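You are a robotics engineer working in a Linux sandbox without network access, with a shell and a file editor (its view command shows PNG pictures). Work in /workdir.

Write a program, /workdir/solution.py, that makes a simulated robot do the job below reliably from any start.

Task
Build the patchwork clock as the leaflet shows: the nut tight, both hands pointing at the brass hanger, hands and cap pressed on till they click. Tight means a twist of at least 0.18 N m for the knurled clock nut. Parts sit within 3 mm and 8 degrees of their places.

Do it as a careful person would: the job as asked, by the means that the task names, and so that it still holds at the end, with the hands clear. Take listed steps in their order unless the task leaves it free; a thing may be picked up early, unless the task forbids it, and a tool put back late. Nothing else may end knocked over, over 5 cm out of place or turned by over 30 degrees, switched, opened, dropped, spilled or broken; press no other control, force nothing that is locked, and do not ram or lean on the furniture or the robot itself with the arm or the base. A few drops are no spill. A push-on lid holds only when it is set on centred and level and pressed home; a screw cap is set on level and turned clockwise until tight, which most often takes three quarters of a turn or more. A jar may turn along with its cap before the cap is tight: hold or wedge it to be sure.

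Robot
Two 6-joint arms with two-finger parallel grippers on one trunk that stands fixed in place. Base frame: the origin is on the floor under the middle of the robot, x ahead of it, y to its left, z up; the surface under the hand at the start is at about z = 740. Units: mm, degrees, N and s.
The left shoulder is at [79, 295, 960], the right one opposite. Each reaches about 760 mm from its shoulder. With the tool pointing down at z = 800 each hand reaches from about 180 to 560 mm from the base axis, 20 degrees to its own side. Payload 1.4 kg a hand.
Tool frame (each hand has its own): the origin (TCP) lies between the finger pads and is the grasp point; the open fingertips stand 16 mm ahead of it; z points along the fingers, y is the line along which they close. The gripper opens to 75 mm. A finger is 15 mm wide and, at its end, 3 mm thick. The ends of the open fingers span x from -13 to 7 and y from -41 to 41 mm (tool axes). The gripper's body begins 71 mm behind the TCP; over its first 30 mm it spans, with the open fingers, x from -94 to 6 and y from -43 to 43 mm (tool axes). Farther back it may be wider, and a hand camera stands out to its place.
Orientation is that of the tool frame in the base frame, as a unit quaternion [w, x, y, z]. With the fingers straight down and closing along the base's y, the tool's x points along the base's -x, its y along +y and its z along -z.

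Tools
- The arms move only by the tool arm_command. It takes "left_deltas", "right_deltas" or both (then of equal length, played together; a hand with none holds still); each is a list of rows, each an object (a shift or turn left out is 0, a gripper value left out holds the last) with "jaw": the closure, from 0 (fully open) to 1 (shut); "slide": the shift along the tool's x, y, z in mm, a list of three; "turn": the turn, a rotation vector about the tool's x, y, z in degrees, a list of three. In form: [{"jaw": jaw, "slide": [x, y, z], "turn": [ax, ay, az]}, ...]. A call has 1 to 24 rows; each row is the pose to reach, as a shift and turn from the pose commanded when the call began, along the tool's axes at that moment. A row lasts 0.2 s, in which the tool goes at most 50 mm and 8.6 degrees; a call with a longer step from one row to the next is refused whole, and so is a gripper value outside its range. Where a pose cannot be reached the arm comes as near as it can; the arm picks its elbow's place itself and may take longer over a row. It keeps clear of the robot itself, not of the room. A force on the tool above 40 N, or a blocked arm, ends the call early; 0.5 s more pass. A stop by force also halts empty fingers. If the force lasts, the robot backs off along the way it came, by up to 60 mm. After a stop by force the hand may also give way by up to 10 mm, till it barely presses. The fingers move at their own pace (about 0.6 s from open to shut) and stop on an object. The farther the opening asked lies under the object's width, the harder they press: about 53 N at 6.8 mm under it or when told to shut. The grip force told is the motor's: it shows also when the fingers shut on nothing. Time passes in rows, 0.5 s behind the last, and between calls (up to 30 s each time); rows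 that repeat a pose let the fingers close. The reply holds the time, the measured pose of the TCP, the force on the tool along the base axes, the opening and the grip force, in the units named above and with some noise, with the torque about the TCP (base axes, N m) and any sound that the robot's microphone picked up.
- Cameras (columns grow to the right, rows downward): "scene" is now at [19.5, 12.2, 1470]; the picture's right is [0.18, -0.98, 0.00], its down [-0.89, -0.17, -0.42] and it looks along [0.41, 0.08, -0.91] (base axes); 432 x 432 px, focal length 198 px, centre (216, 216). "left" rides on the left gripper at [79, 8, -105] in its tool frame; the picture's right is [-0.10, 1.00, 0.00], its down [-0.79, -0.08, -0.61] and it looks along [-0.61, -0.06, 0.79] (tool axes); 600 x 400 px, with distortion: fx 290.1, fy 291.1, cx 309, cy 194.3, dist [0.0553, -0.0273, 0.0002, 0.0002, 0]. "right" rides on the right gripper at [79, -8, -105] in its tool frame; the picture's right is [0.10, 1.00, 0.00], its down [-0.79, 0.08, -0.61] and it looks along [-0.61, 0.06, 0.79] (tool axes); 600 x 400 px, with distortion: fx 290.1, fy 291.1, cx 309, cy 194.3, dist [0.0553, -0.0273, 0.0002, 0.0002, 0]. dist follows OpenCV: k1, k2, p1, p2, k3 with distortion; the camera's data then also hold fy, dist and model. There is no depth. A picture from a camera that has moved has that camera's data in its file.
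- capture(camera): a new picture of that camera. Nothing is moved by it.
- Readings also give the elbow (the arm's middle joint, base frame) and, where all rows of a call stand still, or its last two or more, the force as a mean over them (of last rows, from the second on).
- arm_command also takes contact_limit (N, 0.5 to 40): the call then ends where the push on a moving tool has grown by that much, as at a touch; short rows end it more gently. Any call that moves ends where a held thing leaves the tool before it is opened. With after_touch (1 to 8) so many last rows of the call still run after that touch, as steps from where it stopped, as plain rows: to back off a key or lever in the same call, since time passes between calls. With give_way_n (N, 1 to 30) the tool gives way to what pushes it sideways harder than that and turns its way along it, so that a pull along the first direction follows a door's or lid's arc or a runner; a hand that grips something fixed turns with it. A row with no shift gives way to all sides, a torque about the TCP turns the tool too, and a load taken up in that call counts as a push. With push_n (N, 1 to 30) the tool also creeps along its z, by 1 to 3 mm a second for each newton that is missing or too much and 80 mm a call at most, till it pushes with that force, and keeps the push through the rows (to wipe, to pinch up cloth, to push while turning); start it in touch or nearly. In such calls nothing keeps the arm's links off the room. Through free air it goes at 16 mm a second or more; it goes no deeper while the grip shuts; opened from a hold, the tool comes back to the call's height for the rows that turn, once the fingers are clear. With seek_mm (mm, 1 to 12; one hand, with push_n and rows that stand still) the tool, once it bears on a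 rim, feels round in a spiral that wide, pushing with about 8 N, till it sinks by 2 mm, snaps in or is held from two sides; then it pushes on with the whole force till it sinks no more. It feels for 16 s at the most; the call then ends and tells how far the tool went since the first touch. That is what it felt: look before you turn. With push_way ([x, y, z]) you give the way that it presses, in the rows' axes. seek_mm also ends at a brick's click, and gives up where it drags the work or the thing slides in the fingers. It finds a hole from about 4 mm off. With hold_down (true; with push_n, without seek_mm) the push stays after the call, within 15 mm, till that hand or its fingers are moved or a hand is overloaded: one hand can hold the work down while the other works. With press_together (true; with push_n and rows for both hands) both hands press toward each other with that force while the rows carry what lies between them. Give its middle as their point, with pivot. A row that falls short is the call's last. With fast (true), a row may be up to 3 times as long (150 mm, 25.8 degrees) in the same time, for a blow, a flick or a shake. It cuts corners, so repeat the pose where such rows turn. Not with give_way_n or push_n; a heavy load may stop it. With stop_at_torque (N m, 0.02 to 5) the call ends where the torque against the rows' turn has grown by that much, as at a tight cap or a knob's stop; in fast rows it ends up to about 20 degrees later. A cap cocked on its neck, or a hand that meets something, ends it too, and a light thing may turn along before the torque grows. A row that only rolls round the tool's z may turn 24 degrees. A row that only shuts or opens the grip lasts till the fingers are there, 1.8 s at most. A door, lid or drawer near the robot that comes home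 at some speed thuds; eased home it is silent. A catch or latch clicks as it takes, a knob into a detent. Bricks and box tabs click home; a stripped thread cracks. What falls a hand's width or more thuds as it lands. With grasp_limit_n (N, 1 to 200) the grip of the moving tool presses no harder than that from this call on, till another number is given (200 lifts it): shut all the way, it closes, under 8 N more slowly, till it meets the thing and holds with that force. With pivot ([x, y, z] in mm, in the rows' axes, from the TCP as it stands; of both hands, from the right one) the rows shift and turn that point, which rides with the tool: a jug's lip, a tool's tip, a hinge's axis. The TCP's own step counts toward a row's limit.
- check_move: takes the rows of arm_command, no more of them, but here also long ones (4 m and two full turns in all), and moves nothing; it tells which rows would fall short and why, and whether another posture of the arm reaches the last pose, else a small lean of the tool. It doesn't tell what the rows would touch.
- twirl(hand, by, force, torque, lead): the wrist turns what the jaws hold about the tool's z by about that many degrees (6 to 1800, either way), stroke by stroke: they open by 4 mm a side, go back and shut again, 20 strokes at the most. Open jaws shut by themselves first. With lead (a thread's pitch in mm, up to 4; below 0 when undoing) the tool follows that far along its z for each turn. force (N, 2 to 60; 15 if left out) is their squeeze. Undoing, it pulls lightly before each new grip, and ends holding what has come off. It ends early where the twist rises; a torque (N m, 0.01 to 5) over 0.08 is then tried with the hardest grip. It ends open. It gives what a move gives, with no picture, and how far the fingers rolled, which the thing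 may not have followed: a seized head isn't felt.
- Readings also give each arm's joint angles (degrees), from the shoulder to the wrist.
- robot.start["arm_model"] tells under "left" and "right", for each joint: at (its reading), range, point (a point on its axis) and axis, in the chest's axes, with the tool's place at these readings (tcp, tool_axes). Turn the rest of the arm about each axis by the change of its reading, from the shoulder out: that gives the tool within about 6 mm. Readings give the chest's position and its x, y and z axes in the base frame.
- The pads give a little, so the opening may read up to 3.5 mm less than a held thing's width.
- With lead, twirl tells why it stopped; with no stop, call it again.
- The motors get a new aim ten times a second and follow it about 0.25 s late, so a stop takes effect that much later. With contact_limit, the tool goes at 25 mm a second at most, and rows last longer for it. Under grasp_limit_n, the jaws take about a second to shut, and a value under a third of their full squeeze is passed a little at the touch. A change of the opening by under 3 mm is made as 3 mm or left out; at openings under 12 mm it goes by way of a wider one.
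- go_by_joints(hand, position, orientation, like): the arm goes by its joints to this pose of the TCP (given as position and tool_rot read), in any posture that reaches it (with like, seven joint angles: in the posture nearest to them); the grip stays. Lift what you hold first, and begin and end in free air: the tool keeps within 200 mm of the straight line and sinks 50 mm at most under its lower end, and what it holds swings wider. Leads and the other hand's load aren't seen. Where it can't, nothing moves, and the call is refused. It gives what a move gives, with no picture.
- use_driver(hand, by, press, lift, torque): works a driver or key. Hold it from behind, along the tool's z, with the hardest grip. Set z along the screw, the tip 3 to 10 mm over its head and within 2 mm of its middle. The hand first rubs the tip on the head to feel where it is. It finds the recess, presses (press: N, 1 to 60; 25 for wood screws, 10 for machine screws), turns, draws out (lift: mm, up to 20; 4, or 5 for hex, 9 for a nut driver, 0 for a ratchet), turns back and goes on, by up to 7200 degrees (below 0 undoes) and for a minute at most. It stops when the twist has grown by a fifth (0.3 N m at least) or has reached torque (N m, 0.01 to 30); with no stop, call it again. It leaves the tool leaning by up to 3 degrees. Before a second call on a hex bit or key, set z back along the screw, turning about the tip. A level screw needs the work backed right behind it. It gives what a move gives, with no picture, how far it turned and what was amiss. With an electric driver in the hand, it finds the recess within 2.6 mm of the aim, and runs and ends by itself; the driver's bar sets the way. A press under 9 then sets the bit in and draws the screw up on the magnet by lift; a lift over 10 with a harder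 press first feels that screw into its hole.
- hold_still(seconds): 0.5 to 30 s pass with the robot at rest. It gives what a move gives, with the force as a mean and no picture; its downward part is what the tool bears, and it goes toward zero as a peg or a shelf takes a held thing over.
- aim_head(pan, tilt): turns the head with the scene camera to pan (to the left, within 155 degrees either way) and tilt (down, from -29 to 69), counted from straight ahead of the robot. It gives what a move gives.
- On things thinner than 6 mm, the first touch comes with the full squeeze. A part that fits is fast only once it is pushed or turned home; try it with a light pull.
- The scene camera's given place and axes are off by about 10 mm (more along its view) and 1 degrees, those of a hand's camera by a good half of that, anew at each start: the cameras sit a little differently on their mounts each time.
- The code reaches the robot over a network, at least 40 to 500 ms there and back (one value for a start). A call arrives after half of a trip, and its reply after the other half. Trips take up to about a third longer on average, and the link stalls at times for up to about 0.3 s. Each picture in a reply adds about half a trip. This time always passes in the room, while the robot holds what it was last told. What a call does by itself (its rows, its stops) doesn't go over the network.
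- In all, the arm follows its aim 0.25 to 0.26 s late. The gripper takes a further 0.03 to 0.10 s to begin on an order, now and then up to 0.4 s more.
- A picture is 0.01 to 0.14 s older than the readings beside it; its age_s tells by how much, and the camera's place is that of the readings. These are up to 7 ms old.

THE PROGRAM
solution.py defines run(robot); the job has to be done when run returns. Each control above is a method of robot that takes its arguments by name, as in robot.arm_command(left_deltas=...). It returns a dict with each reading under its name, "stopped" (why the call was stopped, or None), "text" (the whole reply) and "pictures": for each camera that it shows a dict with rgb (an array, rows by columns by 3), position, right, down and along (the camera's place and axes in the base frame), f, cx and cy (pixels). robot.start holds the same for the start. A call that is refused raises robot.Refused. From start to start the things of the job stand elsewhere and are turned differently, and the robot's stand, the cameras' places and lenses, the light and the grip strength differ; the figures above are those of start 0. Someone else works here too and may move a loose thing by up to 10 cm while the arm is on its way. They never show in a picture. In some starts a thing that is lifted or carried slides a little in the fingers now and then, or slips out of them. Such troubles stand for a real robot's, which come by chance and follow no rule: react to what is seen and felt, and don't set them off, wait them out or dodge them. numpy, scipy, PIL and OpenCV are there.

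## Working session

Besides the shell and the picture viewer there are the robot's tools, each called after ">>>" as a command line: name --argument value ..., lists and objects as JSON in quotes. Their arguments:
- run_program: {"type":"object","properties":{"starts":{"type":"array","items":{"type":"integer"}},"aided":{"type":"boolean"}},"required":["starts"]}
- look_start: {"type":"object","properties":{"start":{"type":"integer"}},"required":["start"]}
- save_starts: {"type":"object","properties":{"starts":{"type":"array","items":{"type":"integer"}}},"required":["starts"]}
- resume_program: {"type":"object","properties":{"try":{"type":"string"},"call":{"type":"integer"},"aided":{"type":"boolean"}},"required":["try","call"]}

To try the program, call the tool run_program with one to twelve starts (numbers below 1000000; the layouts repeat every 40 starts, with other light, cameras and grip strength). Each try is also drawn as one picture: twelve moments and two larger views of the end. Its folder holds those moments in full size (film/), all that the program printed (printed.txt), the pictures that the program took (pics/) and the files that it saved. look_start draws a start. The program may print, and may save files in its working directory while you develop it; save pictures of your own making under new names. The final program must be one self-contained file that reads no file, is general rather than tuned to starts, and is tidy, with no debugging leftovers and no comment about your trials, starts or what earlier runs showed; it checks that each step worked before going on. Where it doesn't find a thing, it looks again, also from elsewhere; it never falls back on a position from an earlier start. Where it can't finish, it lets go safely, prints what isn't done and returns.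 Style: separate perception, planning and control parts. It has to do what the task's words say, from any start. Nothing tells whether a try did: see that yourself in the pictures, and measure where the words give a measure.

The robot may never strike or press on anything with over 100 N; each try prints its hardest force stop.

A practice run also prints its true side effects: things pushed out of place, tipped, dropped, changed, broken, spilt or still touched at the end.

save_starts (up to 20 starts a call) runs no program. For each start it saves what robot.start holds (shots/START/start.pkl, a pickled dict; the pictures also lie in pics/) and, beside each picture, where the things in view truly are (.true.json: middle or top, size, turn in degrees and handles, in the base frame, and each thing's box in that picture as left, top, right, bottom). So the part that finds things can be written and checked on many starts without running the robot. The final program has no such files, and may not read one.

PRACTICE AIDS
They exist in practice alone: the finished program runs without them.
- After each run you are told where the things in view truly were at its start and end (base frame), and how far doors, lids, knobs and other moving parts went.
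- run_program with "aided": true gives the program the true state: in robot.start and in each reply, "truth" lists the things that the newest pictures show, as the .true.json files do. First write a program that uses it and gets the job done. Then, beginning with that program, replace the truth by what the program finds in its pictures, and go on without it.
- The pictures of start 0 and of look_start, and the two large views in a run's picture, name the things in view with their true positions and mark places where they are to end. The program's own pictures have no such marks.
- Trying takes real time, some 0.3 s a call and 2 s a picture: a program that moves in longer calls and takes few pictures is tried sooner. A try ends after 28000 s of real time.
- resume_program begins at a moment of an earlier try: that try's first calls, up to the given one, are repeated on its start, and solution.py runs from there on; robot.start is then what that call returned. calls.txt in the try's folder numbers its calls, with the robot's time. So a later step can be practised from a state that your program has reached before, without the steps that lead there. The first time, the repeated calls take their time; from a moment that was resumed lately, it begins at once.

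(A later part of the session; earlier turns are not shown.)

View /workdir/tmp/a.png

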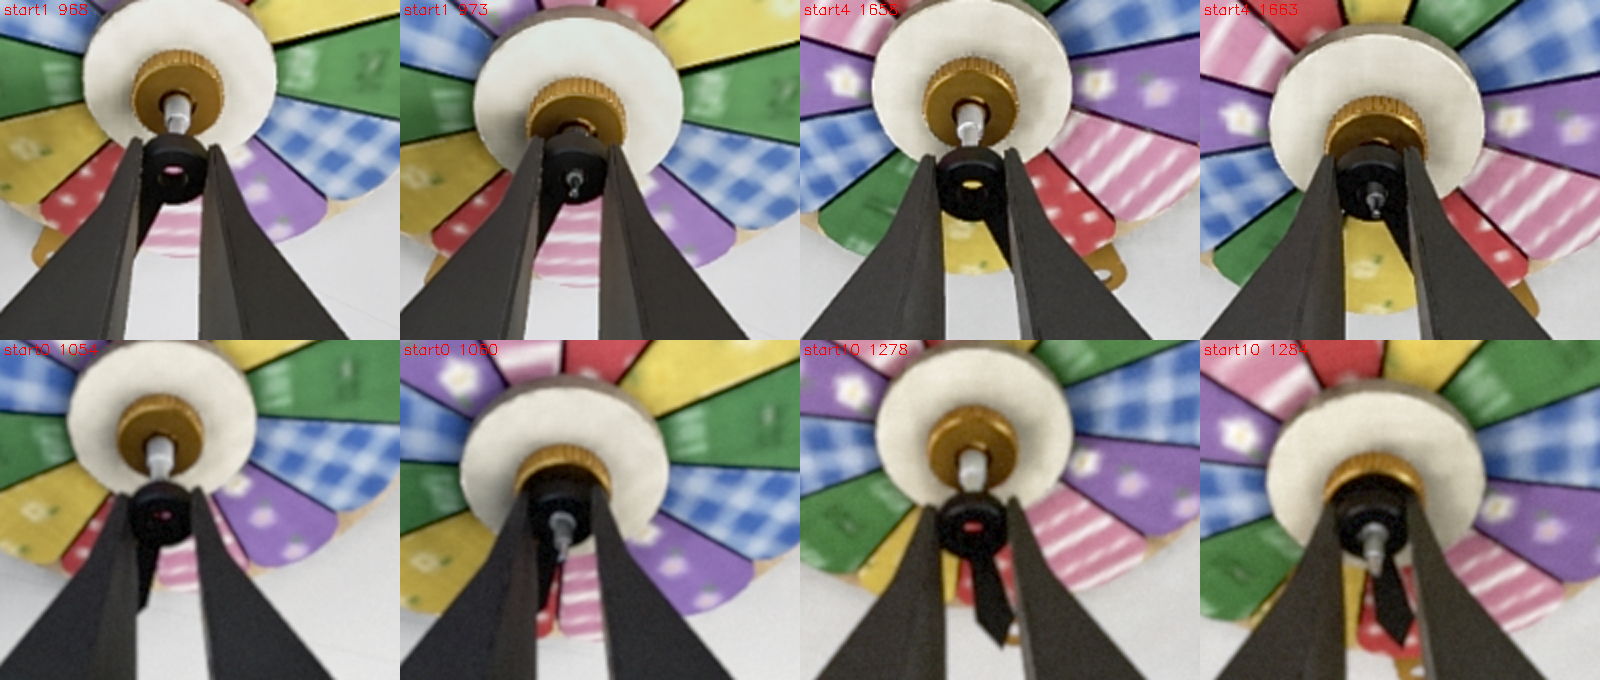

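```bash
cd /workdir; W=200 ./lg 036_start12 "PLAN|TROUBLE|step|poised|line miss|sight|travel" 1377 1434 | head -60;  W=200 ./lg 036_start1 "PLAN|TROUBLE|step|poised|line miss|sight|travel|PRESS|on seat|SEATED" 1096 1160 | head -70
```

```text
[1377 2939s] PLAN (cap, left, lean, 5, exact, True, cramp 0, from, [ 364.77, -109.75, 740. ], to, [440.78, 175.33, 809.5 ], seat, q, [-50., 67., -39., 62., 5., -95.], [-18., 39., -4., 49., -0., 3.] 0.
[1378 2946s] travel miss left [-1.28 -0.83 -2.38 -0.04 0.19 -0.1 ]
[1379 2946s] sight [5.92 0.27 0.02 0. 0. 0. ]
[1380 2949s] line miss [-4.42 4.16 -7.11 0.88 0.68 -0.24] F [-3.99 3.95 2.26]
[1382 2952s] line miss [-0.78 0.34 -0.03 0.25 0.14 -0.08] F [-7.74 8.69 1.4 ]
[1383 2954s] step J2+ want 0.35 got -0.04 (bias -0.07 lag 0.35 others 0.12
[1384 2956s] step J2+ want 0.39 got -0.03 (bias -0.01 lag 0.35 others 0.10
[1385 2959s] step J2+ want 0.38 got 0.05 (bias 0.05 lag 0.35 others 0.17
[1386 2961s] step J2+ want 0.39 got 0.01 (bias 0.11 lag 0.35 others 0.02
[1387 2964s] step J2+ want 0.39 got 0.10 (bias 0.17 lag 0.35 others 0.17
[1388 2966s] step J2+ want 0.38 got 0.17 (bias 0.21 lag 0.35 others 0.36
[1389 2968s] step J2+ want 0.39 got 0.04 (bias 0.27 lag 0.35 others 0.05
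[1390 2971s] step J2+ want 0.37 got -0.10 (bias 0.33 lag 0.35 others 0.18
[1391 2973s] step J2+ want 0.38 got 0.04 (bias 0.39 lag 0.35 others 0.02
[1392 2976s] step J2+ want 0.35 got -0.00 (bias 0.45 lag 0.35 others 0.13
[1393 2978s] step J4+ want -0.70 got -0.02 (bias 0.01 lag -0.13 others 0.07
[1393 2978s] TROUBLE in poise something is in the way of the left hand
[1397 2990s] travel miss left [ 0.53 1.23 -0.24 -0.24 -0.08 -0.14]
[1399 2994s] travel miss left [ 1.69 1.16 1.62 0.38 -0.36 0. ]
[1402 3002s] travel miss left [-0.48 -0.55 -1.86 -0.2 0.22 0.12]
[1405 3012s] travel miss left [-1.28 2. 1.06 0.48 0.7 -0.17]
[1406 3016s] travel miss right [ 0.68 0.51 -3.57 -0.66 0.52 -0.13]
[1408 3022s] travel miss right [-1.37 1.53 -3.41 -0.21 0.75 0. ]
[1411 3030s] travel miss right [ 4.15 1.19 -1.7 0.07 0.06 -0.6 ]
[1412 3030s] PLAN (cap, left, lean, 5, exact, True, cramp 0, from, [ 364.99, -110.37, 740. ], to, [438.78, 174.5 , 809.5 ], seat, q, [-56., 66., -37., 62., -5., 108.], [-19., 39., -3., 49., -0., 3.] 0
[1414 3040s] travel miss right [ 0.55 -0.27 -1.39 -0.5 0.37 0.04]
[1416 3049s] travel miss left [ 0.74 0.39 0.26 -0.08 0.12 0.31]
[1417 3049s] sight [-1.62 -3.44 0.02 0. 0. 0. ]
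[1418 3052s] line miss [ 0.12 0.84 -0.99 0.14 0.1 -0.05] F [0.57 0.11 2.37]
[1420 3055s] line miss [ 0.19 1.37 -0.24 0.06 -0.21 -0.15] F [ 0.83 -0.18 3.3 ]
[1421 3058s] step J2+ want 0.33 got -0.06 (bias -0.13 lag 0.35 others 0.07
[1422 3060s] step J2+ want 0.38 got 0.01 (bias -0.07 lag 0.35 others 0.05
[1423 3062s] step J2+ want 0.37 got 0.02 (bias -0.01 lag 0.35 others 0.11
[1424 3065s] step J2+ want 0.41 got -0.01 (bias 0.05 lag 0.35 others 0.06
[1425 3067s] step J2+ want 0.40 got -0.12 (bias 0.11 lag 0.35 others 0.28
[1426 3070s] step J2+ want 0.38 got 0.00 (bias 0.17 lag 0.35 others 0.02
[1427 3072s] step J2+ want 0.37 got 0.00 (bias 0.23 lag 0.35 others 0.06
[1428 3074s] step J2+ want 0.38 got -0.02 (bias 0.29 lag 0.35 others 0.07
[1429 3077s] step J2+ want 0.37 got 0.02 (bias 0.35 lag 0.35 others 0.07
[1430 3079s] step J2+ want 0.38 got 0.09 (bias 0.41 lag 0.35 others 0.18
[1431 3081s] step J1+ want -0.25 got -0.31 (bias -0.02 lag 0.01 J4+ want -0.83 got -1.01 (bias 0.16 lag -0.04 others 0.11
[1431 3081s] TROUBLE in poise something is in the way of the left hand
 self.travel(arm, tool, FULL_OPENING
 File "solution.py", line 1824, in travel
[1096 2299s] SEATED hour hand True 1 -2.383458954977982
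[1096 2299s] PLAN (minute hand, right, lean, 35, exact, True, cramp 0, from, [ 288.85, -516.19, 740. ], to, [351.83, -33.76, 801.5 ], seat, q, [-35., 21., 54., -11., -25., 42.], [ 46., 19., 37., 1., -
[1098 2308s] travel miss right [ 0.89 1.39 0.56 0.38 -0.4 0.27]
[1099 2308s] sight [-1.55 -3.29 0.01 0. 0. -0.64]
[1100 2311s] line miss [0.13 0.18 0.4 0.26 0.03 0.17] F [1.27 0.9 3.09]
[1102 2314s] line miss [ 1.52 0.27 1.27 0.1 -0.1 0.11] F [ 0.43 -0.53 3.39]
[1103 2316s] step J2+ want 1.18 got 1.15 (bias 0.03 lag 0.09 others 0.13
[1104 2318s] step J4+ want -1.43 got -0.99 (bias -0.28 lag 0.09 others 0.04
[1105 2320s] step J4+ want -0.37 got -0.10 (bias -0.33 lag 0.03 others 0.04
[1106 2322s] step J4+ want -0.34 got -0.54 (bias -0.29 lag 0.07 others 0.04
[1107 2324s] step J4+ want 0.27 got -0.27 (bias -0.23 lag 0.13 others 0.04
[1108 2326s] step J1+ want -0.15 got -0.22 (bias -0.04 lag 0.12 J4+ want 0.55 got 0.28 (bias -0.18 lag 0.19 others 0.03
[1108 2326s] poised in 6 [0.27 0.68] gap 3.6
[1111 2330s] step J2- want -0.82 got -1.06 (bias 0.08 lag 0.04 others 0.10
[1112 2333s] step J1+ want 0.54 got 0.47 (bias -0.02 lag 0.14 J4+ want 1.00 got 1.22 (bias -0.22 lag 0.14 others 0.04
[1113 2335s] step J4+ want -0.28 got -0.03 (bias -0.27 lag 0.09 others 0.04
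[1114 2337s] step J1+ want 0.13 got 0.12 (bias -0.02 lag 0.14 others 0.02
[1114 2337s] poised in 4 [0.08 0.67] gap 4.1
[1121 2352s] travel miss right [ 1.02 1.08 0.25 0.37 -0.12 -0.08]
[1122 2352s] on seat [-1.41 -1.23 68.61] rv[-0.07 0.11 0.37] TRUE [-13.5 0.1 29.5] -1 tilt 0
[1123 2355s] line miss [-0.12 0.12 -0.33 0.03 0.12 -0.19] F [1.16 0.26 3.01]
[1124 2355s] on seat [-0.21 0.28 59.21] rv[ 0.07 0.17 -0.23] TRUE [-13.5 0.1 29.5] -1 tilt 0
[1125 2358s] line miss [-0.96 -0.33 -1.68 -0.27 0.28 -0.1 ] F [ 0.73 -0.53 2.53]
[1126 2358s] on seat [-0.87 -0.46 51.91] rv[0.12 0.18 0.38] TRUE [-13.5 0.1 29.5] -1 tilt 0
[1127 2360s] line miss [-0.19 0.39 0.13 -0.01 0.03 0.02] F [0.44 0.32 3.02]
[1128 2363s] line miss [-0.05 0.4 0.47 -0.03 -0.05 0.04] F [0.56 0.66 3.04]
[1129 2365s] line miss [ 0.2 0.16 3.42 -0.12 0.06 0.02] F [-0.15 0.24 6.41]
[1130 2368s] line miss [ 0.42 -0.01 5.8 -0.02 -0.09 0.08] F [-1.45 -0.83 9.04]
[1131 2368s] on seat [-0.13 0.31 38.01] rv[-0.22 0.4 0.33] TRUE [25.6 21.8 20. ] -140 tilt 0
[1132 2370s] PRESS -5.0 F [ 0.03 -0.14 7.98] at [-1.34 0.58 37.54] lead -22 w 15.8
[1133 2371s] PRESS -8.0 F [1.6 1.39 9.52] at [-1.95 0.68 37.05] lead -31 w 15.8
[1134 2373s] PRESS -11.0 F [ 0.72 0.3 11.81] at [-2.6 0.49 36.52] lead -39 w 15.8
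[1135 2375s] PRESS -14.0 F [ 0.09 -0.11 14.73] at [-3.77 -0.37 35.5 ] lead -46 w 15.8
[1136 2376s] PRESS -17.0 F [ 0.13 0.23 18.27] at [-4.71 -1.54 34.29] lead -52 w 15.8
[1137 2378s] PRESS -20.0 F [ 0.2 1. 18.5] at [-4.9 -1.62 34.1 ] lead -59 w 15.8
[1138 2379s] PRESS -23.0 F [ 0.5 0. 19.3] at [-4.9 -1.62 34.1 ] lead -64 w 15.8
[1139 2381s] PRESS -3.0 F [0.96 1.66 1.91] at [ 0.02 0.93 39.06] lead -20 w 15.8
[1144 2388s] SEATED minute hand True 1 2.191698500988167
[1144 2388s] PRESS_ON
[1145 2393s] travel miss right [ 9.49 10.01 20.79 3.18 -4.01 -0.14]
[1147 2399s] line miss [12.93 13. 21.42 3.87 -4.23 0.2 ] F [0.32 0.53 2.67]
[1149 2401s] step J2+ want 3.10 got 0.49 (bias 0.30 lag 0.10 others 1.11
[1150 2403s] step J2+ want 2.75 got 0.37 (bias 0.36 lag 0.16 others 0.97
[1151 2405s] step J2+ want 2.54 got 0.34 (bias 0.42 lag 0.22 others 0.97
[1152 2407s] step J2+ want 2.32 got 0.23 (bias 0.48 lag 0.28 others 1.11
[1153 2409s] step J2+ want 2.05 got 0.06 (bias 0.50 lag 0.34 others 1.03
[1154 2411s] step J2+ want 1.92 got 0.25 (bias 0.50 lag 0.35 others 1.16
[1155 2412s] step J2+ want 1.77 got -0.01 (bias 0.50 lag 0.35 others 0.97
[1156 2414s] step J2+ want 1.82 got 0.22 (bias 0.50 lag 0.35 others 0.64
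[1157 2416s] step J2+ want 1.79 got 0.02 (bias 0.50 lag 0.35 others 0.91
[1158 2418s] step J2+ want 1.68 got -0.01 (bias 0.50 lag 0.35 others 1.00
[1159 2420s] step J2+ want 1.55 got -0.10 (bias 0.50 lag 0.35 others 0.87
[1159 2420s] TROUBLE in poise something is in the way of the right hand
```

```bash
cd /workdir && ls && wc -l src/*.py && df -h . | tail -1
```

```text
__pycache__
an1.py
an2.py
an3.py
an4.py
an5.py
an6.py
base0.py
base1.py
build.py
cal0.py
ctl0.py
dev.py
ed.py
ent.py
fails.py
fing0.py
fing1.py
fitplate.py
harness.py
hooks.py
kin0.py
lg
main1.py
main2.py
main3.py
main4.py
main5.py
main_all.py
mont.py
pics
probe.py
reach.py
runs
sf.py
shapefit.py
shots
show.py
solution.py
src
start0
t1.py
t10.py
t11.py
t12.py
t13.py
t14.py
t15.py
t16.py
t2.py
t3.py
t4.py
t5.py
t6.py
t7.py
t8.py
t9.py
tb2.py
tb3.py
tbench.py
tcal.py
tcal2.py
tfar.py
tfar2.py
thand1.py
tl.py
tlag.py
tmed0.py
tmed1.py
tmp
tnear.py
tpl.py
tplat.py
tplate.py
tplmove.py
tseat.py
tseat2.py
tstock.py
ttrace.py
util.py
vis0.py
zoom.py
   194 src/a_geometry.py
   116 src/b_shapes.py
   620 src/c_perception.py
   539 src/d_planning.py
   279 src/e_control.py
   737 src/f_task.py
  2485 total
/dev/vda        252G  8.9G   73G  11% /
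```

```bash
cd /workdir && cat src/e_control.py
```

```text
# ======================================================================== control


class Trouble(Exception):
    """A step did not go as planned."""


class Stopped(Trouble):
    """The robot ended a move early."""


class Moved(Trouble):
    """A loose part is not where it was seen."""


class Arm:
    """One arm, driven joint by joint so that friction and springiness can be made up for."""

    FRICTION = np.array([0.4, 0.33, 0.33, 0.65, 0.7, 0.62])     # degrees by which an unloaded joint trails its command
    LINK_MASSES = np.array([1.0, 1.0, 1.2])                     # kg: upper arm, forearm and hand
    STIFFNESS = np.array([80.0, 80, 80, 10, 10, 10])            # N m per radian
    LEAST_STEP = np.array([0.55, 0.7, 0.8, 0.65, 0.6, 0.6])     # the least by which each is sure to break loose
    PLAY = 0.12                                                 # degrees lost between a motor and its link
    BASE, SHOULDER, PITCH = TRIMMERS = [0, 1, 3]                # the joints that make the fine moves

    def __init__(self, robot, side):
        self.robot, self.side, self.kin = robot, side, Kinematics(side)
        self.note(robot.start)
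        picture = robot.start["pictures"][side]
        axes = nearest_rotation(np.column_stack([picture["right"], picture["down"], picture["along"]]))
        self.mount = self.kin.forward(self.reading).inverse() @ Pose(picture["position"], axes)
        self.white = table_colour(picture["rgb"])
        self.command = self.reading.copy()
        self.in_step = False                                    # whether self.command is known to be the robot's
        self.way = np.zeros(6)                                  # the way each joint was last driven
        self.bias = np.zeros(6)                                 # command less reading where a joint is slack
        self.lag = np.zeros(6)                                  # how much more than its friction it trails in a move
        self.step_lag = np.full(6, -0.05)                       # and in a short step
        self.sounds = ""

    def note(self, reply):
        """Takes the readings of a reply; the joint angles are refined by the finer reading of the tool's pose."""
        side, kin = self.side, self.kin
        q = kin.joints_from_reading(reply[side + "_joint angles"])
        error = kin.forward(q).step_to(Pose(reply[side + "_position"], from_quaternion(reply[side + "_tool_rot"])))
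        weight = np.repeat([10.0, 20.0], 3)
        rows = np.vstack([kin.jacobian(q) * weight[:, None], 25 * np.eye(6)])
        self.reading = q + np.linalg.lstsq(rows, np.r_[error * weight, np.zeros(6)], rcond=None)[0]
        self.opening = float(np.clip(reply[side + "_grip_width"], 0, FULL_OPENING))
        self.force = np.array(reply.get(side + "_mean force", reply[side + "_wrist_force"]))
        self.torque = np.array(reply[side + "_ft_torque"])

    @property
    def q(self):
        return self.reading + self.kin.offsets

    @property
    def tool(self):
        return self.kin.forward(self.q)

    @property
    def slack(self):
        """The command under which no joint pushes either way."""
        return self.reading + self.bias

    @property
    def twist_felt(self):
        """The clockwise twist (N m) beyond the last joint's friction: the lesser of two ways to reckon it."""
        spring = np.radians(self.command - self.slack)[5] * self.STIFFNESS[5]
        return min(spring, self.torque[2]) - np.radians(self.FRICTION[5]) * self.STIFFNESS[5]

    @property
    def heard_click(self):
        return "snap" in self.sounds or "click" in self.sounds

    def friction(self, q=None):
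        """Degrees by which each joint trails its command; the shoulder and the elbow the more, the more they bear."""
        tool, points, axes = self.kin.chain(self.q if q is None else q)
        middles = (points[[1, 2, 4]] + [points[2], points[3], tool.p]) / 2
        moments = [self.LINK_MASSES[j - 1:] @ np.cross(axes[j], middles[j - 1:] - points[j])[:, 2] for j in (1, 2)]
        return self.FRICTION + np.r_[0, 0.0012 * np.abs(moments), 0, 0, 0]

    def look(self):
        picture = self.robot.capture(camera=self.side)["pictures"][self.side]
        return View(picture, self.reading, self.tool, self.mount, self.opening, self.white)

    @staticmethod
    def row(change):
        return {"slide": change.p.tolist(), "turn": to_rotvec(change.R).tolist()}

    def send(self, commands, jaw=None, **options):
        """Plays joint commands as rows of tool poses."""
        kin, rows, last = self.kin, [], self.command
        for command in np.clip(commands, kin.low - [0, 0, 6, 1, 1, 1], kin.high + 1):
            step = kin.forward(last).step_to(kin.forward(command))
            count = int(max(np.linalg.norm(step[:3]) / 42, np.linalg.norm(step[3:]) / 7.5,
                            (abs(command - last) / [8, 8, 8, 6, 6, 8]).max())) + 1
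            rows += list(np.linspace(last, command, count + 1)[1:])
            last = command
        for first in range(0, len(rows), 24):
            origin = kin.forward(self.command).inverse()
            deltas = [self.row(origin @ kin.forward(row)) for row in rows[first:first + 24]]
            if jaw is not None:
                deltas[0]["jaw"] = float(jaw)
            try:
                reply = self.robot.arm_command(**{self.side + "_deltas": deltas}, **options)
            except self.robot.Refused as refusal:
                raise Trouble(f"a move of the {self.side} arm was refused: {refusal}")
            self.note(reply)
            self.sounds += reply["text"]
            self.command = rows[first:first + 24][-1]
            if reply["stopped"]:
                self.command, self.way, self.in_step = self.slack, np.zeros(6), False
                raise Stopped(f"the {self.side} arm stopped: {reply['stopped']}")

    def can_reach(self, tools, opening):
        """Asks the robot whether its body leaves the way clear to these poses, coming from farther out."""
        origin = self.kin.forward(self.command).inverse()
        way = [Pose([340, tools[0].p[1], 900], tools[0].R), *tools]
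        rows = [self.row(origin @ self.kin.forward(self.kin.inverse(tool) - self.kin.offsets)) for tool in way]
        rows[0]["jaw"] = 1 - opening / FULL_OPENING
        return "robot's body" not in self.robot.check_move(**{self.side + "_deltas": rows})["text"]

    def get_in_step(self):
        """Gives the arm an absolute command for where it stands, so that its command is known again."""
        command = np.clip(self.slack, self.kin.low + 1, self.kin.high - 1)
        pose = self.kin.forward(command)
        try:
            self.note(self.robot.go_by_joints(hand=self.side, position=pose.p.tolist(), orientation=to_quaternion(pose.R),
                                              like=self.kin.reading_from_joints(command)))
        except self.robot.Refused:
            command = self.command
        self.command, self.way, self.in_step = command, np.zeros(6), True

    def lead(self, path):
        """Commands, a row for each joint waypoint, that lead each joint by its friction and the wrist by a row."""
        at, commands = self.reading, []
        first = command = np.clip(self.command, self.slack - self.friction(), self.slack + self.friction())
        for q in path:
            goal = q - self.kin.offsets
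            moves = abs(goal - at) > 0.08
            self.way = np.where(moves, np.sign(goal - at), self.way)
            at = np.where(moves, goal, at)
            command = np.where(moves, goal + self.bias + self.way * (self.friction(q) + self.lag), command)
            commands.append(command)
        commands = np.array([first] + commands)
        commands[:-1, 3:] = commands[1:, 3:]
        return list(commands)

    def learn(self, lag, error, gain):
        """Shares the error of each driven joint out between its bias and its lag."""
        self.bias[:] = np.clip(self.bias + gain / 2 * error, -0.5, 0.5)
        lag[:] = np.clip(lag + gain / 2 * self.way * error, -0.35, 0.35)

    def follow(self, path, rest=3, jaw=None, learning=True):
        before, commands = self.reading, self.lead(path)
        self.send(commands + commands[-1:] * rest, jaw)
        if rest >= 3 and learning:
            error = np.clip(self.command - self.slack - self.way * (self.friction() + self.lag), -0.4, 0.4)
            self.learn(self.lag, error * ((self.reading - before) * self.way > 0.5), 0.3)

    def line(self, goal, step=5.0, free=True):
        """Takes the tool straight to a pose, by so many millimetres a row; free: whether it is sure to touch nothing."""
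        start = self.tool
        change = start.step_to(goal)
        turns = self.kin.nearest(goal, FINGERTIP) - self.q
        count = int(max(np.linalg.norm(change[:3]), 4 * abs(turns[:5]).max(), abs(turns[5])) / step) + 1
        self.follow([self.kin.nearest(start.nudged(change * share), FINGERTIP)
                     for share in np.linspace(0, 1, count + 1)[1:]], learning=free)

    def relax(self):
        self.send([self.slack] * 2)
        self.way = np.zeros(6)

    def rise(self, height, rest=3):
        """Lets go of any push and goes straight up, gently at first."""
        start = self.tool
        heights = [h for h in (1, 2.5, 5, 8) if h < height] + list(np.arange(12, height, 7)) + [height]
        path = [self.kin.nearest(start.raised(h), FINGERTIP) for h in heights]
        self.relax()
        self.follow(path, rest)

    def step(self, turns, ways):
        """Turns joints a little, each arriving the given way, if need be after backing off. The rest stay slack."""
        slack, goal, friction = self.slack, self.reading + turns, self.friction()
        run_up = np.maximum(self.LEAST_STEP - turns * ways, 0)
        backs = (run_up > 0) & (ways != 0)
        backs[self.SHOULDER] &= ways[self.SHOULDER] > 0
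        away = slack - backs * ways * (np.maximum(run_up, self.LEAST_STEP) + friction + self.lag)
        there = slack + turns + ways * (friction + self.step_lag)
        self.send([away] * (2 if backs.any() else 1) + [there] * 4 + [slack + turns])
        self.way = ways
        self.learn(self.step_lag, np.clip(goal - self.reading, -0.3, 0.3) * abs(ways), 0.4)

    def trims(self, point, place):
        """The turns of the trimming joints that take a point on the tool to a place, and the shift by each degree."""
        here, turns = self.tool(point), np.zeros(6)
        rates = self.kin.jacobian(self.q, here)[:3]
        turns[self.TRIMMERS] = np.linalg.solve(rates[:, self.TRIMMERS], place - here)
        return turns, rates

    def misses(self, point, place):
        """For each joint, its share in how far a point on the tool would miss a place if the shoulder lowered it."""
        turns, rates = self.trims(point, place)
        lowering = rates[:, self.SHOULDER] / rates[2, self.SHOULDER]
        return abs(turns) * np.linalg.norm(rates - np.outer(lowering, rates[2]), axis=0)

    def poise(self, point, place, gaps, tolerance, retreat=UP):
        """Hovers so that the shoulder alone will land a point of the tool on a place.

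        gaps: the least and the greatest height over it; retreat: the way in which there is room to back off.
        """
        learnt = self.bias.copy(), self.step_lag.copy()
        for leeway in [0] * 6 + [0.3, 0.3, 0.6, 1, 1.5]:
            turns, rates = self.trims(point, place)
            drop = -rates[2, self.SHOULDER]
            gap, ways = turns[self.SHOULDER] * drop, np.zeros(6)
            if gaps[0] - leeway <= gap <= gaps[1] + leeway:
                ways = np.where(np.asarray(retreat) @ rates > 0, -1.0, 1.0)
                ways *= self.misses(point, place) > tolerance + leeway
                if not ways.any():
                    return
            else:
                turns[self.SHOULDER] -= np.mean(gaps) / drop
                ways[self.SHOULDER] = np.sign(turns[self.SHOULDER])
            self.step(turns * abs(ways), ways)
        self.bias, self.step_lag = learnt
        raise Trouble(f"something is in the way of the {self.side} hand")

    def sink(self, point, height):
        """Lowers a point on the tool to a height, or against what stops it, by the shoulder alone."""
        here, start = self.tool(point), self.slack
        self.way = np.eye(6)[self.SHOULDER]
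        start += self.way * (self.friction() + self.lag)
        goal = start + self.way * (height - here[2]) / self.kin.jacobian(self.q, here)[2, self.SHOULDER]
        self.send(list(np.linspace(start, goal, int(abs(height - here[2]) / 3) + 2)) + [goal] * 2)

    def wind_up(self, point, force, torque=(0, 0, 0), q=None):
        """By how much each joint's command must lead for a point on the tool to push (N) and twist (N m) so hard."""
        q = self.q if q is None else q
        J = self.kin.jacobian(q, self.kin.forward(q)(point))
        return np.degrees((np.degrees(J[:3].T @ force) / 1000 + J[3:].T @ torque) / self.STIFFNESS)

    def ease_to(self, goal, rows=3):
        self.send(list(np.linspace(self.command, goal, rows + 1)[1:]) + [goal] * 2)

    def drag(self, point, shift, pull):
        """Slides a point of the tool over what it rests on, pressing lightly, against a friction of so many N."""
        turns, _ = self.trims(point, self.tool(point) + shift)
        self.way = np.sign(turns)
        self.way[self.SHOULDER] = -1 if turns[self.SHOULDER] < -0.15 else 1
        turns[[self.BASE, self.PITCH]] += self.PLAY * self.way[[self.BASE, self.PITCH]]
        spring = self.wind_up(point, pull * shift / np.linalg.norm(shift) - 2.0 * UP)
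        self.ease_to(self.slack + turns + spring + self.way * (self.friction() + self.lag))

    def press(self, point, force, torque=(0, 0, 0), rows=3):
        spring = self.wind_up(point, force, torque)
        self.way = np.sign(spring) * (abs(spring) > 0.3)
        self.ease_to(self.slack + spring + np.clip(spring, -0.5, 0.5) * [0, 1, 1, 0, 0, 0], rows)

    def let_up(self, point):
        """Takes a hard push off gradually."""
        self.press(point, -3 * UP, rows=6)

    def twist(self, point, angle, push=0.0, shift=np.zeros(3), **options):
        """Turns the tool about the upright through a point on it, while that point pushes down or shifts."""
        start, axis = self.tool, Pose(self.tool(point))
        path = [self.kin.nearest(axis @ level_pose(shift * min(4 * share, 1), angle * share) @ axis.inverse() @ start, point)
                for share in np.linspace(0, 1, int(abs(angle) / 7) + 2)[1:]]
        commands = [command + self.wind_up(point, -push * UP, q=q) for command, q in zip(self.lead(path), [self.q] + path)]
        self.send(commands + commands[-1:] * 2, **options)

    def open(self, opening):
        self.send([self.command] * 2, 1 - min(opening, FULL_OPENING) / FULL_OPENING)

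    def squeeze(self, force):
        self.send([self.command] * 4, 1, grasp_limit_n=force)
```

```bash
cd /workdir && sed -n 1,380p src/f_task.py
```

```text
# ======================================================================== the job


class Hold:
    """A part in the fingers: its pose on the tool, and how surely its height there is known."""

    def __init__(self, arm, part, grip, pose, height_spread):
        self.arm, self.part, self.kind, self.grip = arm, part, part.kind, grip
        self.pose = self.expected = pose
        self.height_spread, self.width, self.agreement = height_spread, arm.opening, 0.0

    @property
    def is_empty(self):
        return self.arm.opening < 0.55 * self.width

    @property
    def where(self):
        return self.arm.tool @ self.pose

    def tool_for(self, pose):
        return pose @ self.pose.inverse()

    def correct_height(self, error):
        """Takes a height found by touch. The camera can only have erred along its line of sight."""
        sight = self.pose.p - self.arm.mount.p
        self.pose = self.expected = self.pose.shifted(sight * error / (self.arm.tool.R[2] @ sight))
        self.height_spread = 0.25

    def fit(self, view, behind, start, spread, reaches):
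        start = view.tool @ start
        closing, up = view.tool.R[:, 1], start.R[:, 2]
        axes = nearest_rotation(np.column_stack([np.cross(closing, up), closing, up]))
        return fit_part(view, self.kind, start, spread, behind, reaches, axes)

    def measure(self, view, behind=()):
        """Refits the part in the fingers, allowing for its having slid; behind: solids that may hide some of it."""
        spin = 0.1 if self.kind.is_round else 4
        fit = self.fit(view, behind, self.expected, [1.5, 0.6, self.height_spread, 0.7, 1.5, spin], (4, 3, 2))
        if fit.agreement < max(0.8 * self.agreement, 0.5):
            starts = [Pose([x, 0, z]) @ self.pose for x in (-5, 0, 5) for z in (0, 5)]
            slid = max((self.fit(view, behind, start, [4, 0.6, 3, 2, 8, 2 * spin], (9, 5, 3, 2)) for start in starts),
                       key=lambda f: f.agreement)
            if slid.agreement > fit.agreement + 0.1:
                fit, self.expected, self.height_spread = slid, view.tool.inverse() @ slid.pose, 1.5
        if fit.agreement < 0.35:
            raise Trouble(f"the {self.kind.name} does not show in the fingers")
        self.pose, self.agreement = view.tool.inverse() @ fit.pose, max(fit.agreement, 0.9 * self.agreement)


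class Builder:
    """Builds the clock step by step, checking each step in the hand cameras' pictures."""

    NUT_PRESS = 14.0                    # N; pressed down so hard, the plate does not turn along with the nut
    NUT_TWIST = 0.3                     # N m, well over what counts as tight
    GRIPPED_PUSH = 23                   # N; pushed harder, a part would slide in the fingers
    FINGERTIP_PUSH = 38
    TURNS = 9                           # the most that are spent on one part
    STROKES = 24                        # the most that are made in search of a seat's mouth

    def __init__(self, robot):
        self.arms = [Arm(robot, side) for side in ("left", "right")]
        self.scene = Scene()
        self.hold = None
        self.haven = None               # where the held part can be put back
        self.last_seen = None           # where to begin looking for a part that has gone missing

    # ---------------------------------------------------------------- moving about

    def travel(self, arm, tool, opening=None):
        load = [filled(self.hold.pose(s), 3) for s in self.hold.kind.solids] if self.hold else []
        if not arm.in_step:
            arm.get_in_step()
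        jaw = None if opening is None else 1 - opening / FULL_OPENING
        arm.follow(air_path(self.scene, arm, tool, load), jaw=jaw)

    def park(self, arm):
        home = Pose([250, -380 * arm.kin.sign, 930], TOOL_DOWN)
        if np.linalg.norm(arm.tool.p - home.p) > 25:
            self.travel(arm, home, FULL_OPENING)

    def use(self, arm):
        for other in self.arms:
            if other is not arm:
                self.park(other)

    # ---------------------------------------------------------------- finding things

    def look_at(self, arm, target, distance):
        poses = view_poses(self.scene, arm, np.array(target, float), distance, 860)
        if not poses:
            return None
        self.use(arm)
        self.travel(arm, poses[0][0], FULL_OPENING)
        return arm.look()

    def sweep(self, arm, shift=0.0):
        """Pictures of this arm's half of the table."""
        targets = [(x, 420) for x in (220, 350, 490, 660)] + [(x, 120) for x in (660, 490, 350, 220)]
        views = [self.look_at(arm, [x + shift, -arm.kin.sign * (y + shift), TABLE_HEIGHT], max(340, x - 200))
                 for x, y in targets]
        return [view for view in views if view]

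    def take_stock(self):
        """Looks over the table, calibrates both arms on the plate and lists the parts."""
        scene, views = self.scene, {}
        for arm in self.arms:
            views[arm] = self.sweep(arm)
            arm.white = np.median([table_colour(view.raw) for view in views[arm]], axis=0)
            arm.mount = fit_fingers(views[arm][:3], arm.mount)
            views[arm] = [View(v.picture, v.reading, v.tool, arm.mount, v.opening, arm.white) for v in views[arm]]
        for _ in range(3):
            if self.calibrate(views):
                break
            views = {arm: self.sweep(arm, 45) for arm in self.arms}
        else:
            raise Trouble("the plate is nowhere to be seen")
        self.list_parts([view for arm in self.arms for view in views[arm]], KINDS)
        scene.spread = np.float32([part.pose.p[:2] for part in scene.loose] + list(scene.plate(PLATE_DISC)[:, :2]))

    def calibrate(self, views):
        """Finds the plate in each arm's pictures and adds more of it; tells whether these agree on the arms' errors.

        The arm that looks first also looks last, so that it shows if the plate is moved in between.
        """
        scene, shots, sightings = self.scene, [], []
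        found = [find_plate(view, [450, 0], 320) for arm in self.arms for view in views[arm]]
        if not any(found):
            return False
        scene.plate = max(filter(None, found), key=lambda fit: fit.points).pose
        for arm in self.arms[::-1]:
            poses = [pose for distance in (260, 330, 420, 500)
                     for pose in view_poses(scene, arm, scene.level_plate.p, distance, 870)[:25]]
            shots += [(arm, tool) for tool in varied(poses, 6, lambda tool, q: q * [2, 1, 1, 1, 1.5, 0.5])]
        for arm, tool in shots + shots[2:3]:
            self.use(arm)
            self.travel(arm, tool)
            views[arm].append(arm.look())
        for arm, view in ((arm, view) for arm in self.arms for view in views[arm]):
            fit = find_plate(view, scene.plate.p, 130)
            if fit and fit.agreement > 0.6 and fit.visible > 0.5:
                fit.pose = nearest_hour(fit.pose, scene.plate.yaw)
                sightings.append((arm, view, fit))
        offsets, plate, agreeing = calibrate(self.arms, sightings)
        if (len(agreeing) < len(sightings) - 1 or abs(offsets).max() > 6
                or any(sum(arm is seen_by for seen_by, _, _ in agreeing) < 4 for arm in self.arms)
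                or any(view is views[self.arms[-1]][-1] for _, view, _ in set(sightings) - set(agreeing))):
            return False
        hanger = sum(hanger_votes(view, fit.pose) for _, view, fit in agreeing).argmax()
        scene.plate = plate @ Pose(R=PETAL_SEATS[hanger].R)
        for arm, found in zip(self.arms, offsets):
            arm.kin.offsets = found
            for view in views[arm]:
                view.place(arm.kin.forward(view.reading + found), arm.mount)
        return True

    def list_parts(self, views, kinds):
        """Adds the likeliest sightings of these kinds to the loose parts, as many as are missing."""
        scene = self.scene
        for kind, pose in gather_sightings(views, kinds, scene.level_plate, scene.plate_solids()):
            if scene.missing(kind) and all(flat_distance(pose.p, part.pose.p) > 20 for part in scene.loose):
                scene.loose.append(Part(kind, pose))

    def look_around(self, target, count=3):
        """Pictures of a place from several sides."""
        for arm in sorted(self.arms, key=lambda arm: flat_distance(arm.kin.base, target)):
            poses = [pose for distance in (270, 340, 430)
                     for pose in view_poses(self.scene, arm, target, distance, 860)[:30]]
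            if len(poses) > 3:
                self.use(arm)
                views = []
                for tool in varied(poses, count, lambda tool, q: tool.R @ SIGHT_LINE):
                    self.travel(arm, tool, FULL_OPENING)
                    views.append(arm.look())
                return views
        return []

    def inspect(self, kind, place):
        """Looks closely around a place for missing parts of a kind, however they lie."""
        scene, views = self.scene, self.look_around(place)
        for pose in find_strays(views, kind, scene.alike(kind))[:scene.missing(kind)]:
            pose = right_side_up(views, kind, pose, UP if self.last_seen is None else self.last_seen.R[:, 2])
            if pose.tilt < 20 and pose(kind.middle)[2] < TABLE_HEIGHT + kind.height / 2 + 3.5:
                pose = level_pose([*pose.p[:2], TABLE_HEIGHT], pose.yaw)
            seats = [seat for seat in scene.free_seats(kind) if np.linalg.norm(scene.plate(seat.p) - pose.p) < 7
                     and self.shows_seated(self.plate_sightings(views), kind, seat)]
            if seats:
                scene.built.append((kind, seats[0]))
            else:
                scene.loose.append(Part(kind, pose))
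        self.list_parts(views, [kind])

    def search(self, kind):
        """Finds the missing parts of a kind: where something was last lost, on the plate, or anywhere else."""
        scene = self.scene
        for place in (self.last_seen, scene.level_plate):
            if scene.missing(kind) and place is not None:
                self.inspect(kind, np.array([*place.p[:2], TABLE_HEIGHT + 15]))
        self.last_seen = None
        for shift, arm in itertools.product((0, 45), self.arms):
            if scene.missing(kind):
                views = self.sweep(arm, shift)
                self.list_parts(views, [kind])
                for pose in find_strays(views, kind, scene.alike(kind))[:3]:
                    if scene.missing(kind):
                        self.inspect(kind, pose.p)
        if not any(part.kind is kind for part in scene.loose) and scene.free_seats(kind):
            raise Trouble(f"the {kind.name} is nowhere to be seen")

    def review_plate(self):
        """Finds the plate anew and strikes off the parts that no longer sit on it."""
        scene = self.scene
        for _ in range(2):
            views = self.look_around(scene.level_plate.p)
            plate = plate_in_views(views, scene.plate, scene.built)
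            if plate is None:
                continue
            before, scene.plate = scene.plate, plate
            if flat_distance(before.p, scene.plate.p) < 30:
                sightings = self.plate_sightings(views)
                for kind, seat in scene.doubtful():
                    if sightings and not self.shows_seated(sightings, kind, seat) and kind not in scene.fast:
                        scene.built.remove((kind, seat))
                return
        raise Trouble("the plate is nowhere to be seen")

    def plate_sightings(self, views):
        """The pictures that show the plate, each with the plate's pose as seen in it."""
        scene = self.scene
        fits = [fit_plate(view, scene.level_plate, [5, 5, 4, 0.5, 0.5, 1.5], scene.built, (), (12, 6, 3, 2)) for view in views]
        return [(view, fit.pose) for view, fit in zip(views, fits) if fit.agreement > 0.5]

    def shows_seated(self, sightings, kind, seat):
        """Whether any of the sightings shows a part on its seat. Notes how well a hand points."""
        scene, skews = self.scene, []
        slack = 0 if kind.is_petal or kind in scene.fast else (FREE_DROPS[kind] - seat.p[2]) / 2
        for view, plate in sightings:
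            pose = plate @ seat.raised(slack)
            seen = seated_pose(view, kind, pose, scene.screens(plate, kind, pose, view.camera.p))
            if seen is not None:
                skews.append(wrap(seen.yaw - pose.yaw))
        if skews and kind.is_hand:
            scene.skews[kind] = float(np.median(skews))
        return bool(skews)

    def check_seat(self, arm, kind, seat):
        """Makes sure, from above a part that the arm has just left, that it sits in its place."""
        view = arm.look()
        self.sight_plate(view)
        if not self.shows_seated([(view, self.scene.plate)], kind, seat):
            raise Trouble(f"the {kind.name} does not seem to sit in its place")

    def sight_part(self, arm, part):
        """Finds a part from the pose in which the arm hovers over it."""
        view, known = arm.look(), part.pose
        self.last_seen = known
        if part.on_table:
            fits = find_parts(view, part.kind, TABLE_HEIGHT, lambda p: flat_distance(p, known.p) < 130)
            fits = [fit for fit in fits if all(flat_distance(fit.pose.p, other.pose.p) > 20
                                               for other in self.scene.loose if other is not part)]
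        else:
            fits = [fit_part(view, part.kind, known, [6, 6, 2, 5, 5, 6], (), (10, 6, 3, 2))]
            fits = [fit for fit in fits if fit.agreement > 0.35]
        if not fits:
            self.scene.loose.remove(part)
            raise Moved(f"the {part.kind.name} is no longer there")
        pose = min(fits, key=lambda fit: flat_distance(fit.pose.p, known.p)).pose
        if not part.on_table:
            part.pose, change = pose, known.step_to(pose)
            if np.linalg.norm(change[:3]) > 8 or np.linalg.norm(change[3:]) > 10:
                raise Moved(f"the {part.kind.name} has moved")
            return pose
        part.pose = level_pose([*pose.p[:2], TABLE_HEIGHT], known.yaw if part.kind.is_round else pose.yaw)
        if shows_slot(view, part.kind, part.kind.overturned(pose)) > 0.5:
            part.pose = part.kind.overturned(part.pose)
            raise Moved(f"the {part.kind.name} lies upside down")
        if flat_distance(pose.p, known.p) > 15 or abs(wrap(part.pose.yaw - known.yaw)) > 8:
            raise Moved(f"the {part.kind.name} has moved")
        return Pose(pose.p, part.pose.R)

    def sight_plate(self, view, near=False):
        """Refits the plate as this arm sees it now."""
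        scene = self.scene
        others = self.hold.kind.at(view.tool @ self.hold.pose) if self.hold else []
        fits = []
        if near:
            fits.append(fit_plate(view, scene.plate, [2, 2, 1.5, 0.3, 0.3, 0.5], scene.built, others, (5, 3, 2)))
        if not fits or fits[0].agreement < 0.7:
            fits.append(fit_plate(view, scene.level_plate, [5, 5, 4, 0.5, 0.5, 1.5], scene.built, others, (12, 6, 3, 2)))
        fit = max(fits, key=lambda fit: fit.agreement)
        if fit.agreement < 0.5 or fit.points < 40:
            raise Trouble("the plate is not where it was")
        scene.plate = fit.pose

    def observe(self, near=True):
        """One picture for both the held part and the plate."""
        hold, view = self.hold, self.hold.arm.look()
        self.sight_plate(view, near)
        hold.measure(view, self.scene.screens(self.scene.plate, hold.kind, hold.where, view.camera.p))

    # ---------------------------------------------------------------- taking up and setting down

    def straddle(self, arm, kind, pose, on_part, tips):
        """Lands the open fingertips on the table, centred on a small part, and gives that part's pose."""
        for _ in range(3):
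            goal = (pose @ on_part).raised(-tips)(FINGERTIP)
            arm.poise(FINGERTIP, goal, (1.0, 5.0), 0.7)
            arm.sink(FINGERTIP, goal[2] - 4)
            view = arm.look()
            table = arm.tool(np.vstack(finger_points(PAD_OUTLINE, arm.opening)))[:, 2].min()
            start = Pose(view.on_plane(view.project(pose.p), table)[0], pose.R)
            fit = fit_part(view, kind, start, [2, 2, 0.1, 0.3, 0.3, 0.1 if kind.is_round else 2], (), (5, 3, 2))
            pose = fit.pose if fit.agreement > 0.45 else start
            miss = arm.tool.inverse()((pose @ on_part).raised(-tips)(FINGERTIP))
            if abs(miss[0]) < 1.2:
                break
        return pose

    def pick(self, part, stance):
        arm, grip, kind = stance.arm, stance.grip, part.kind
        on_part = part.pose.inverse() @ stance.tool
        self.use(arm)
        self.travel(arm, stance.hover, grip.opening)
        pose = self.sight_part(arm, part)
        tool = pose @ on_part
        away = UP - tool.R[:, 1] * tool.R[2, 1]
        rise = np.vstack(kind.at(pose))[:, 2].max() + 6 - tool(PAD_OUTLINE)[:, 2].min()
        arm.line(tool.shifted(away * max(rise, kind.height + 4)), 7)
        fit = fit_part(arm.look(), kind, pose, [3, 3, kind.depth_spread, 0.3, 0.3, 0.1 if kind.is_round else 3], (), (8, 4, 2))
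        if fit.visible > 0.5:
            if fit.agreement < (0.45 if part.on_table else 0.25):
                raise Moved(f"the {kind.name} has moved")
            pose = fit.pose
        tool = pose @ on_part
        arm.line(tool.shifted(6 * away), 3)
        self.scene.loose.remove(part)
        by_touch = part.on_table and not kind.is_petal
        if by_touch:
            pose = self.straddle(arm, kind, pose, on_part, grip.tips)
        else:
            arm.poise(FINGERTIP, tool(FINGERTIP), (-1.0, 1.0), 1.0)
        arm.squeeze(20 if kind.is_petal or kind is MEDALLION else 200)
        if not grip.span - (5 if grip.exact else 22) < arm.opening < grip.span + (2 if grip.exact else 12):
            raise Trouble(f"the fingers missed the {kind.name}")
        held = arm.tool.inverse() @ pose
        held.p[1] = on_part.inverse().p[1]
        self.hold = Hold(arm, part, grip, held, 0.25 if by_touch else 1.0)
        if fit.visible > 0.8 and part.on_table and not by_touch:
            self.hold.measure(arm.look())
            self.hold.expected = self.hold.pose
        arm.rise(24, 1)

    def release(self, gap=8.0):
        hold, self.hold = self.hold, None
        self.last_seen = hold.where
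        hold.arm.relax()
        hold.arm.open(hold.width + gap)
        hold.arm.rise(HOVER)

    def set_down(self, pose, blindly=False):
        """Puts the held part on the table. Unless it was seen to sit well in the fingers, it must be found anew."""
        hold, arm = self.hold, self.hold.arm
        self.travel(arm, hold.tool_for(pose.raised(24)))
        if not blindly:
            hold.measure(arm.look())
        arm.line(hold.tool_for(pose.raised(5 if blindly else 3)))
        arm.sink(hold.pose.p, pose.p[2] - 5)
        if not blindly:
            self.scene.loose.append(Part(hold.kind, level_pose([*hold.where.p[:2], TABLE_HEIGHT], hold.where.yaw)))
        self.release(12)

    # ---------------------------------------------------------------- fitting parts

    def stroke(self, search, here, point):
        """Slides a point of the held part over what it rests on, to where the search for a mouth leads next."""
        hold, plate = self.hold, self.scene.plate
        handy = plate.R.T @ np.cross(UP, hold.where(point) - hold.arm.kin.base)
        shift = search.next_stroke(here, handy / np.linalg.norm(handy))
        hold.arm.drag(hold.pose(point), plate.R[:, :2] @ shift, search.pull)
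```

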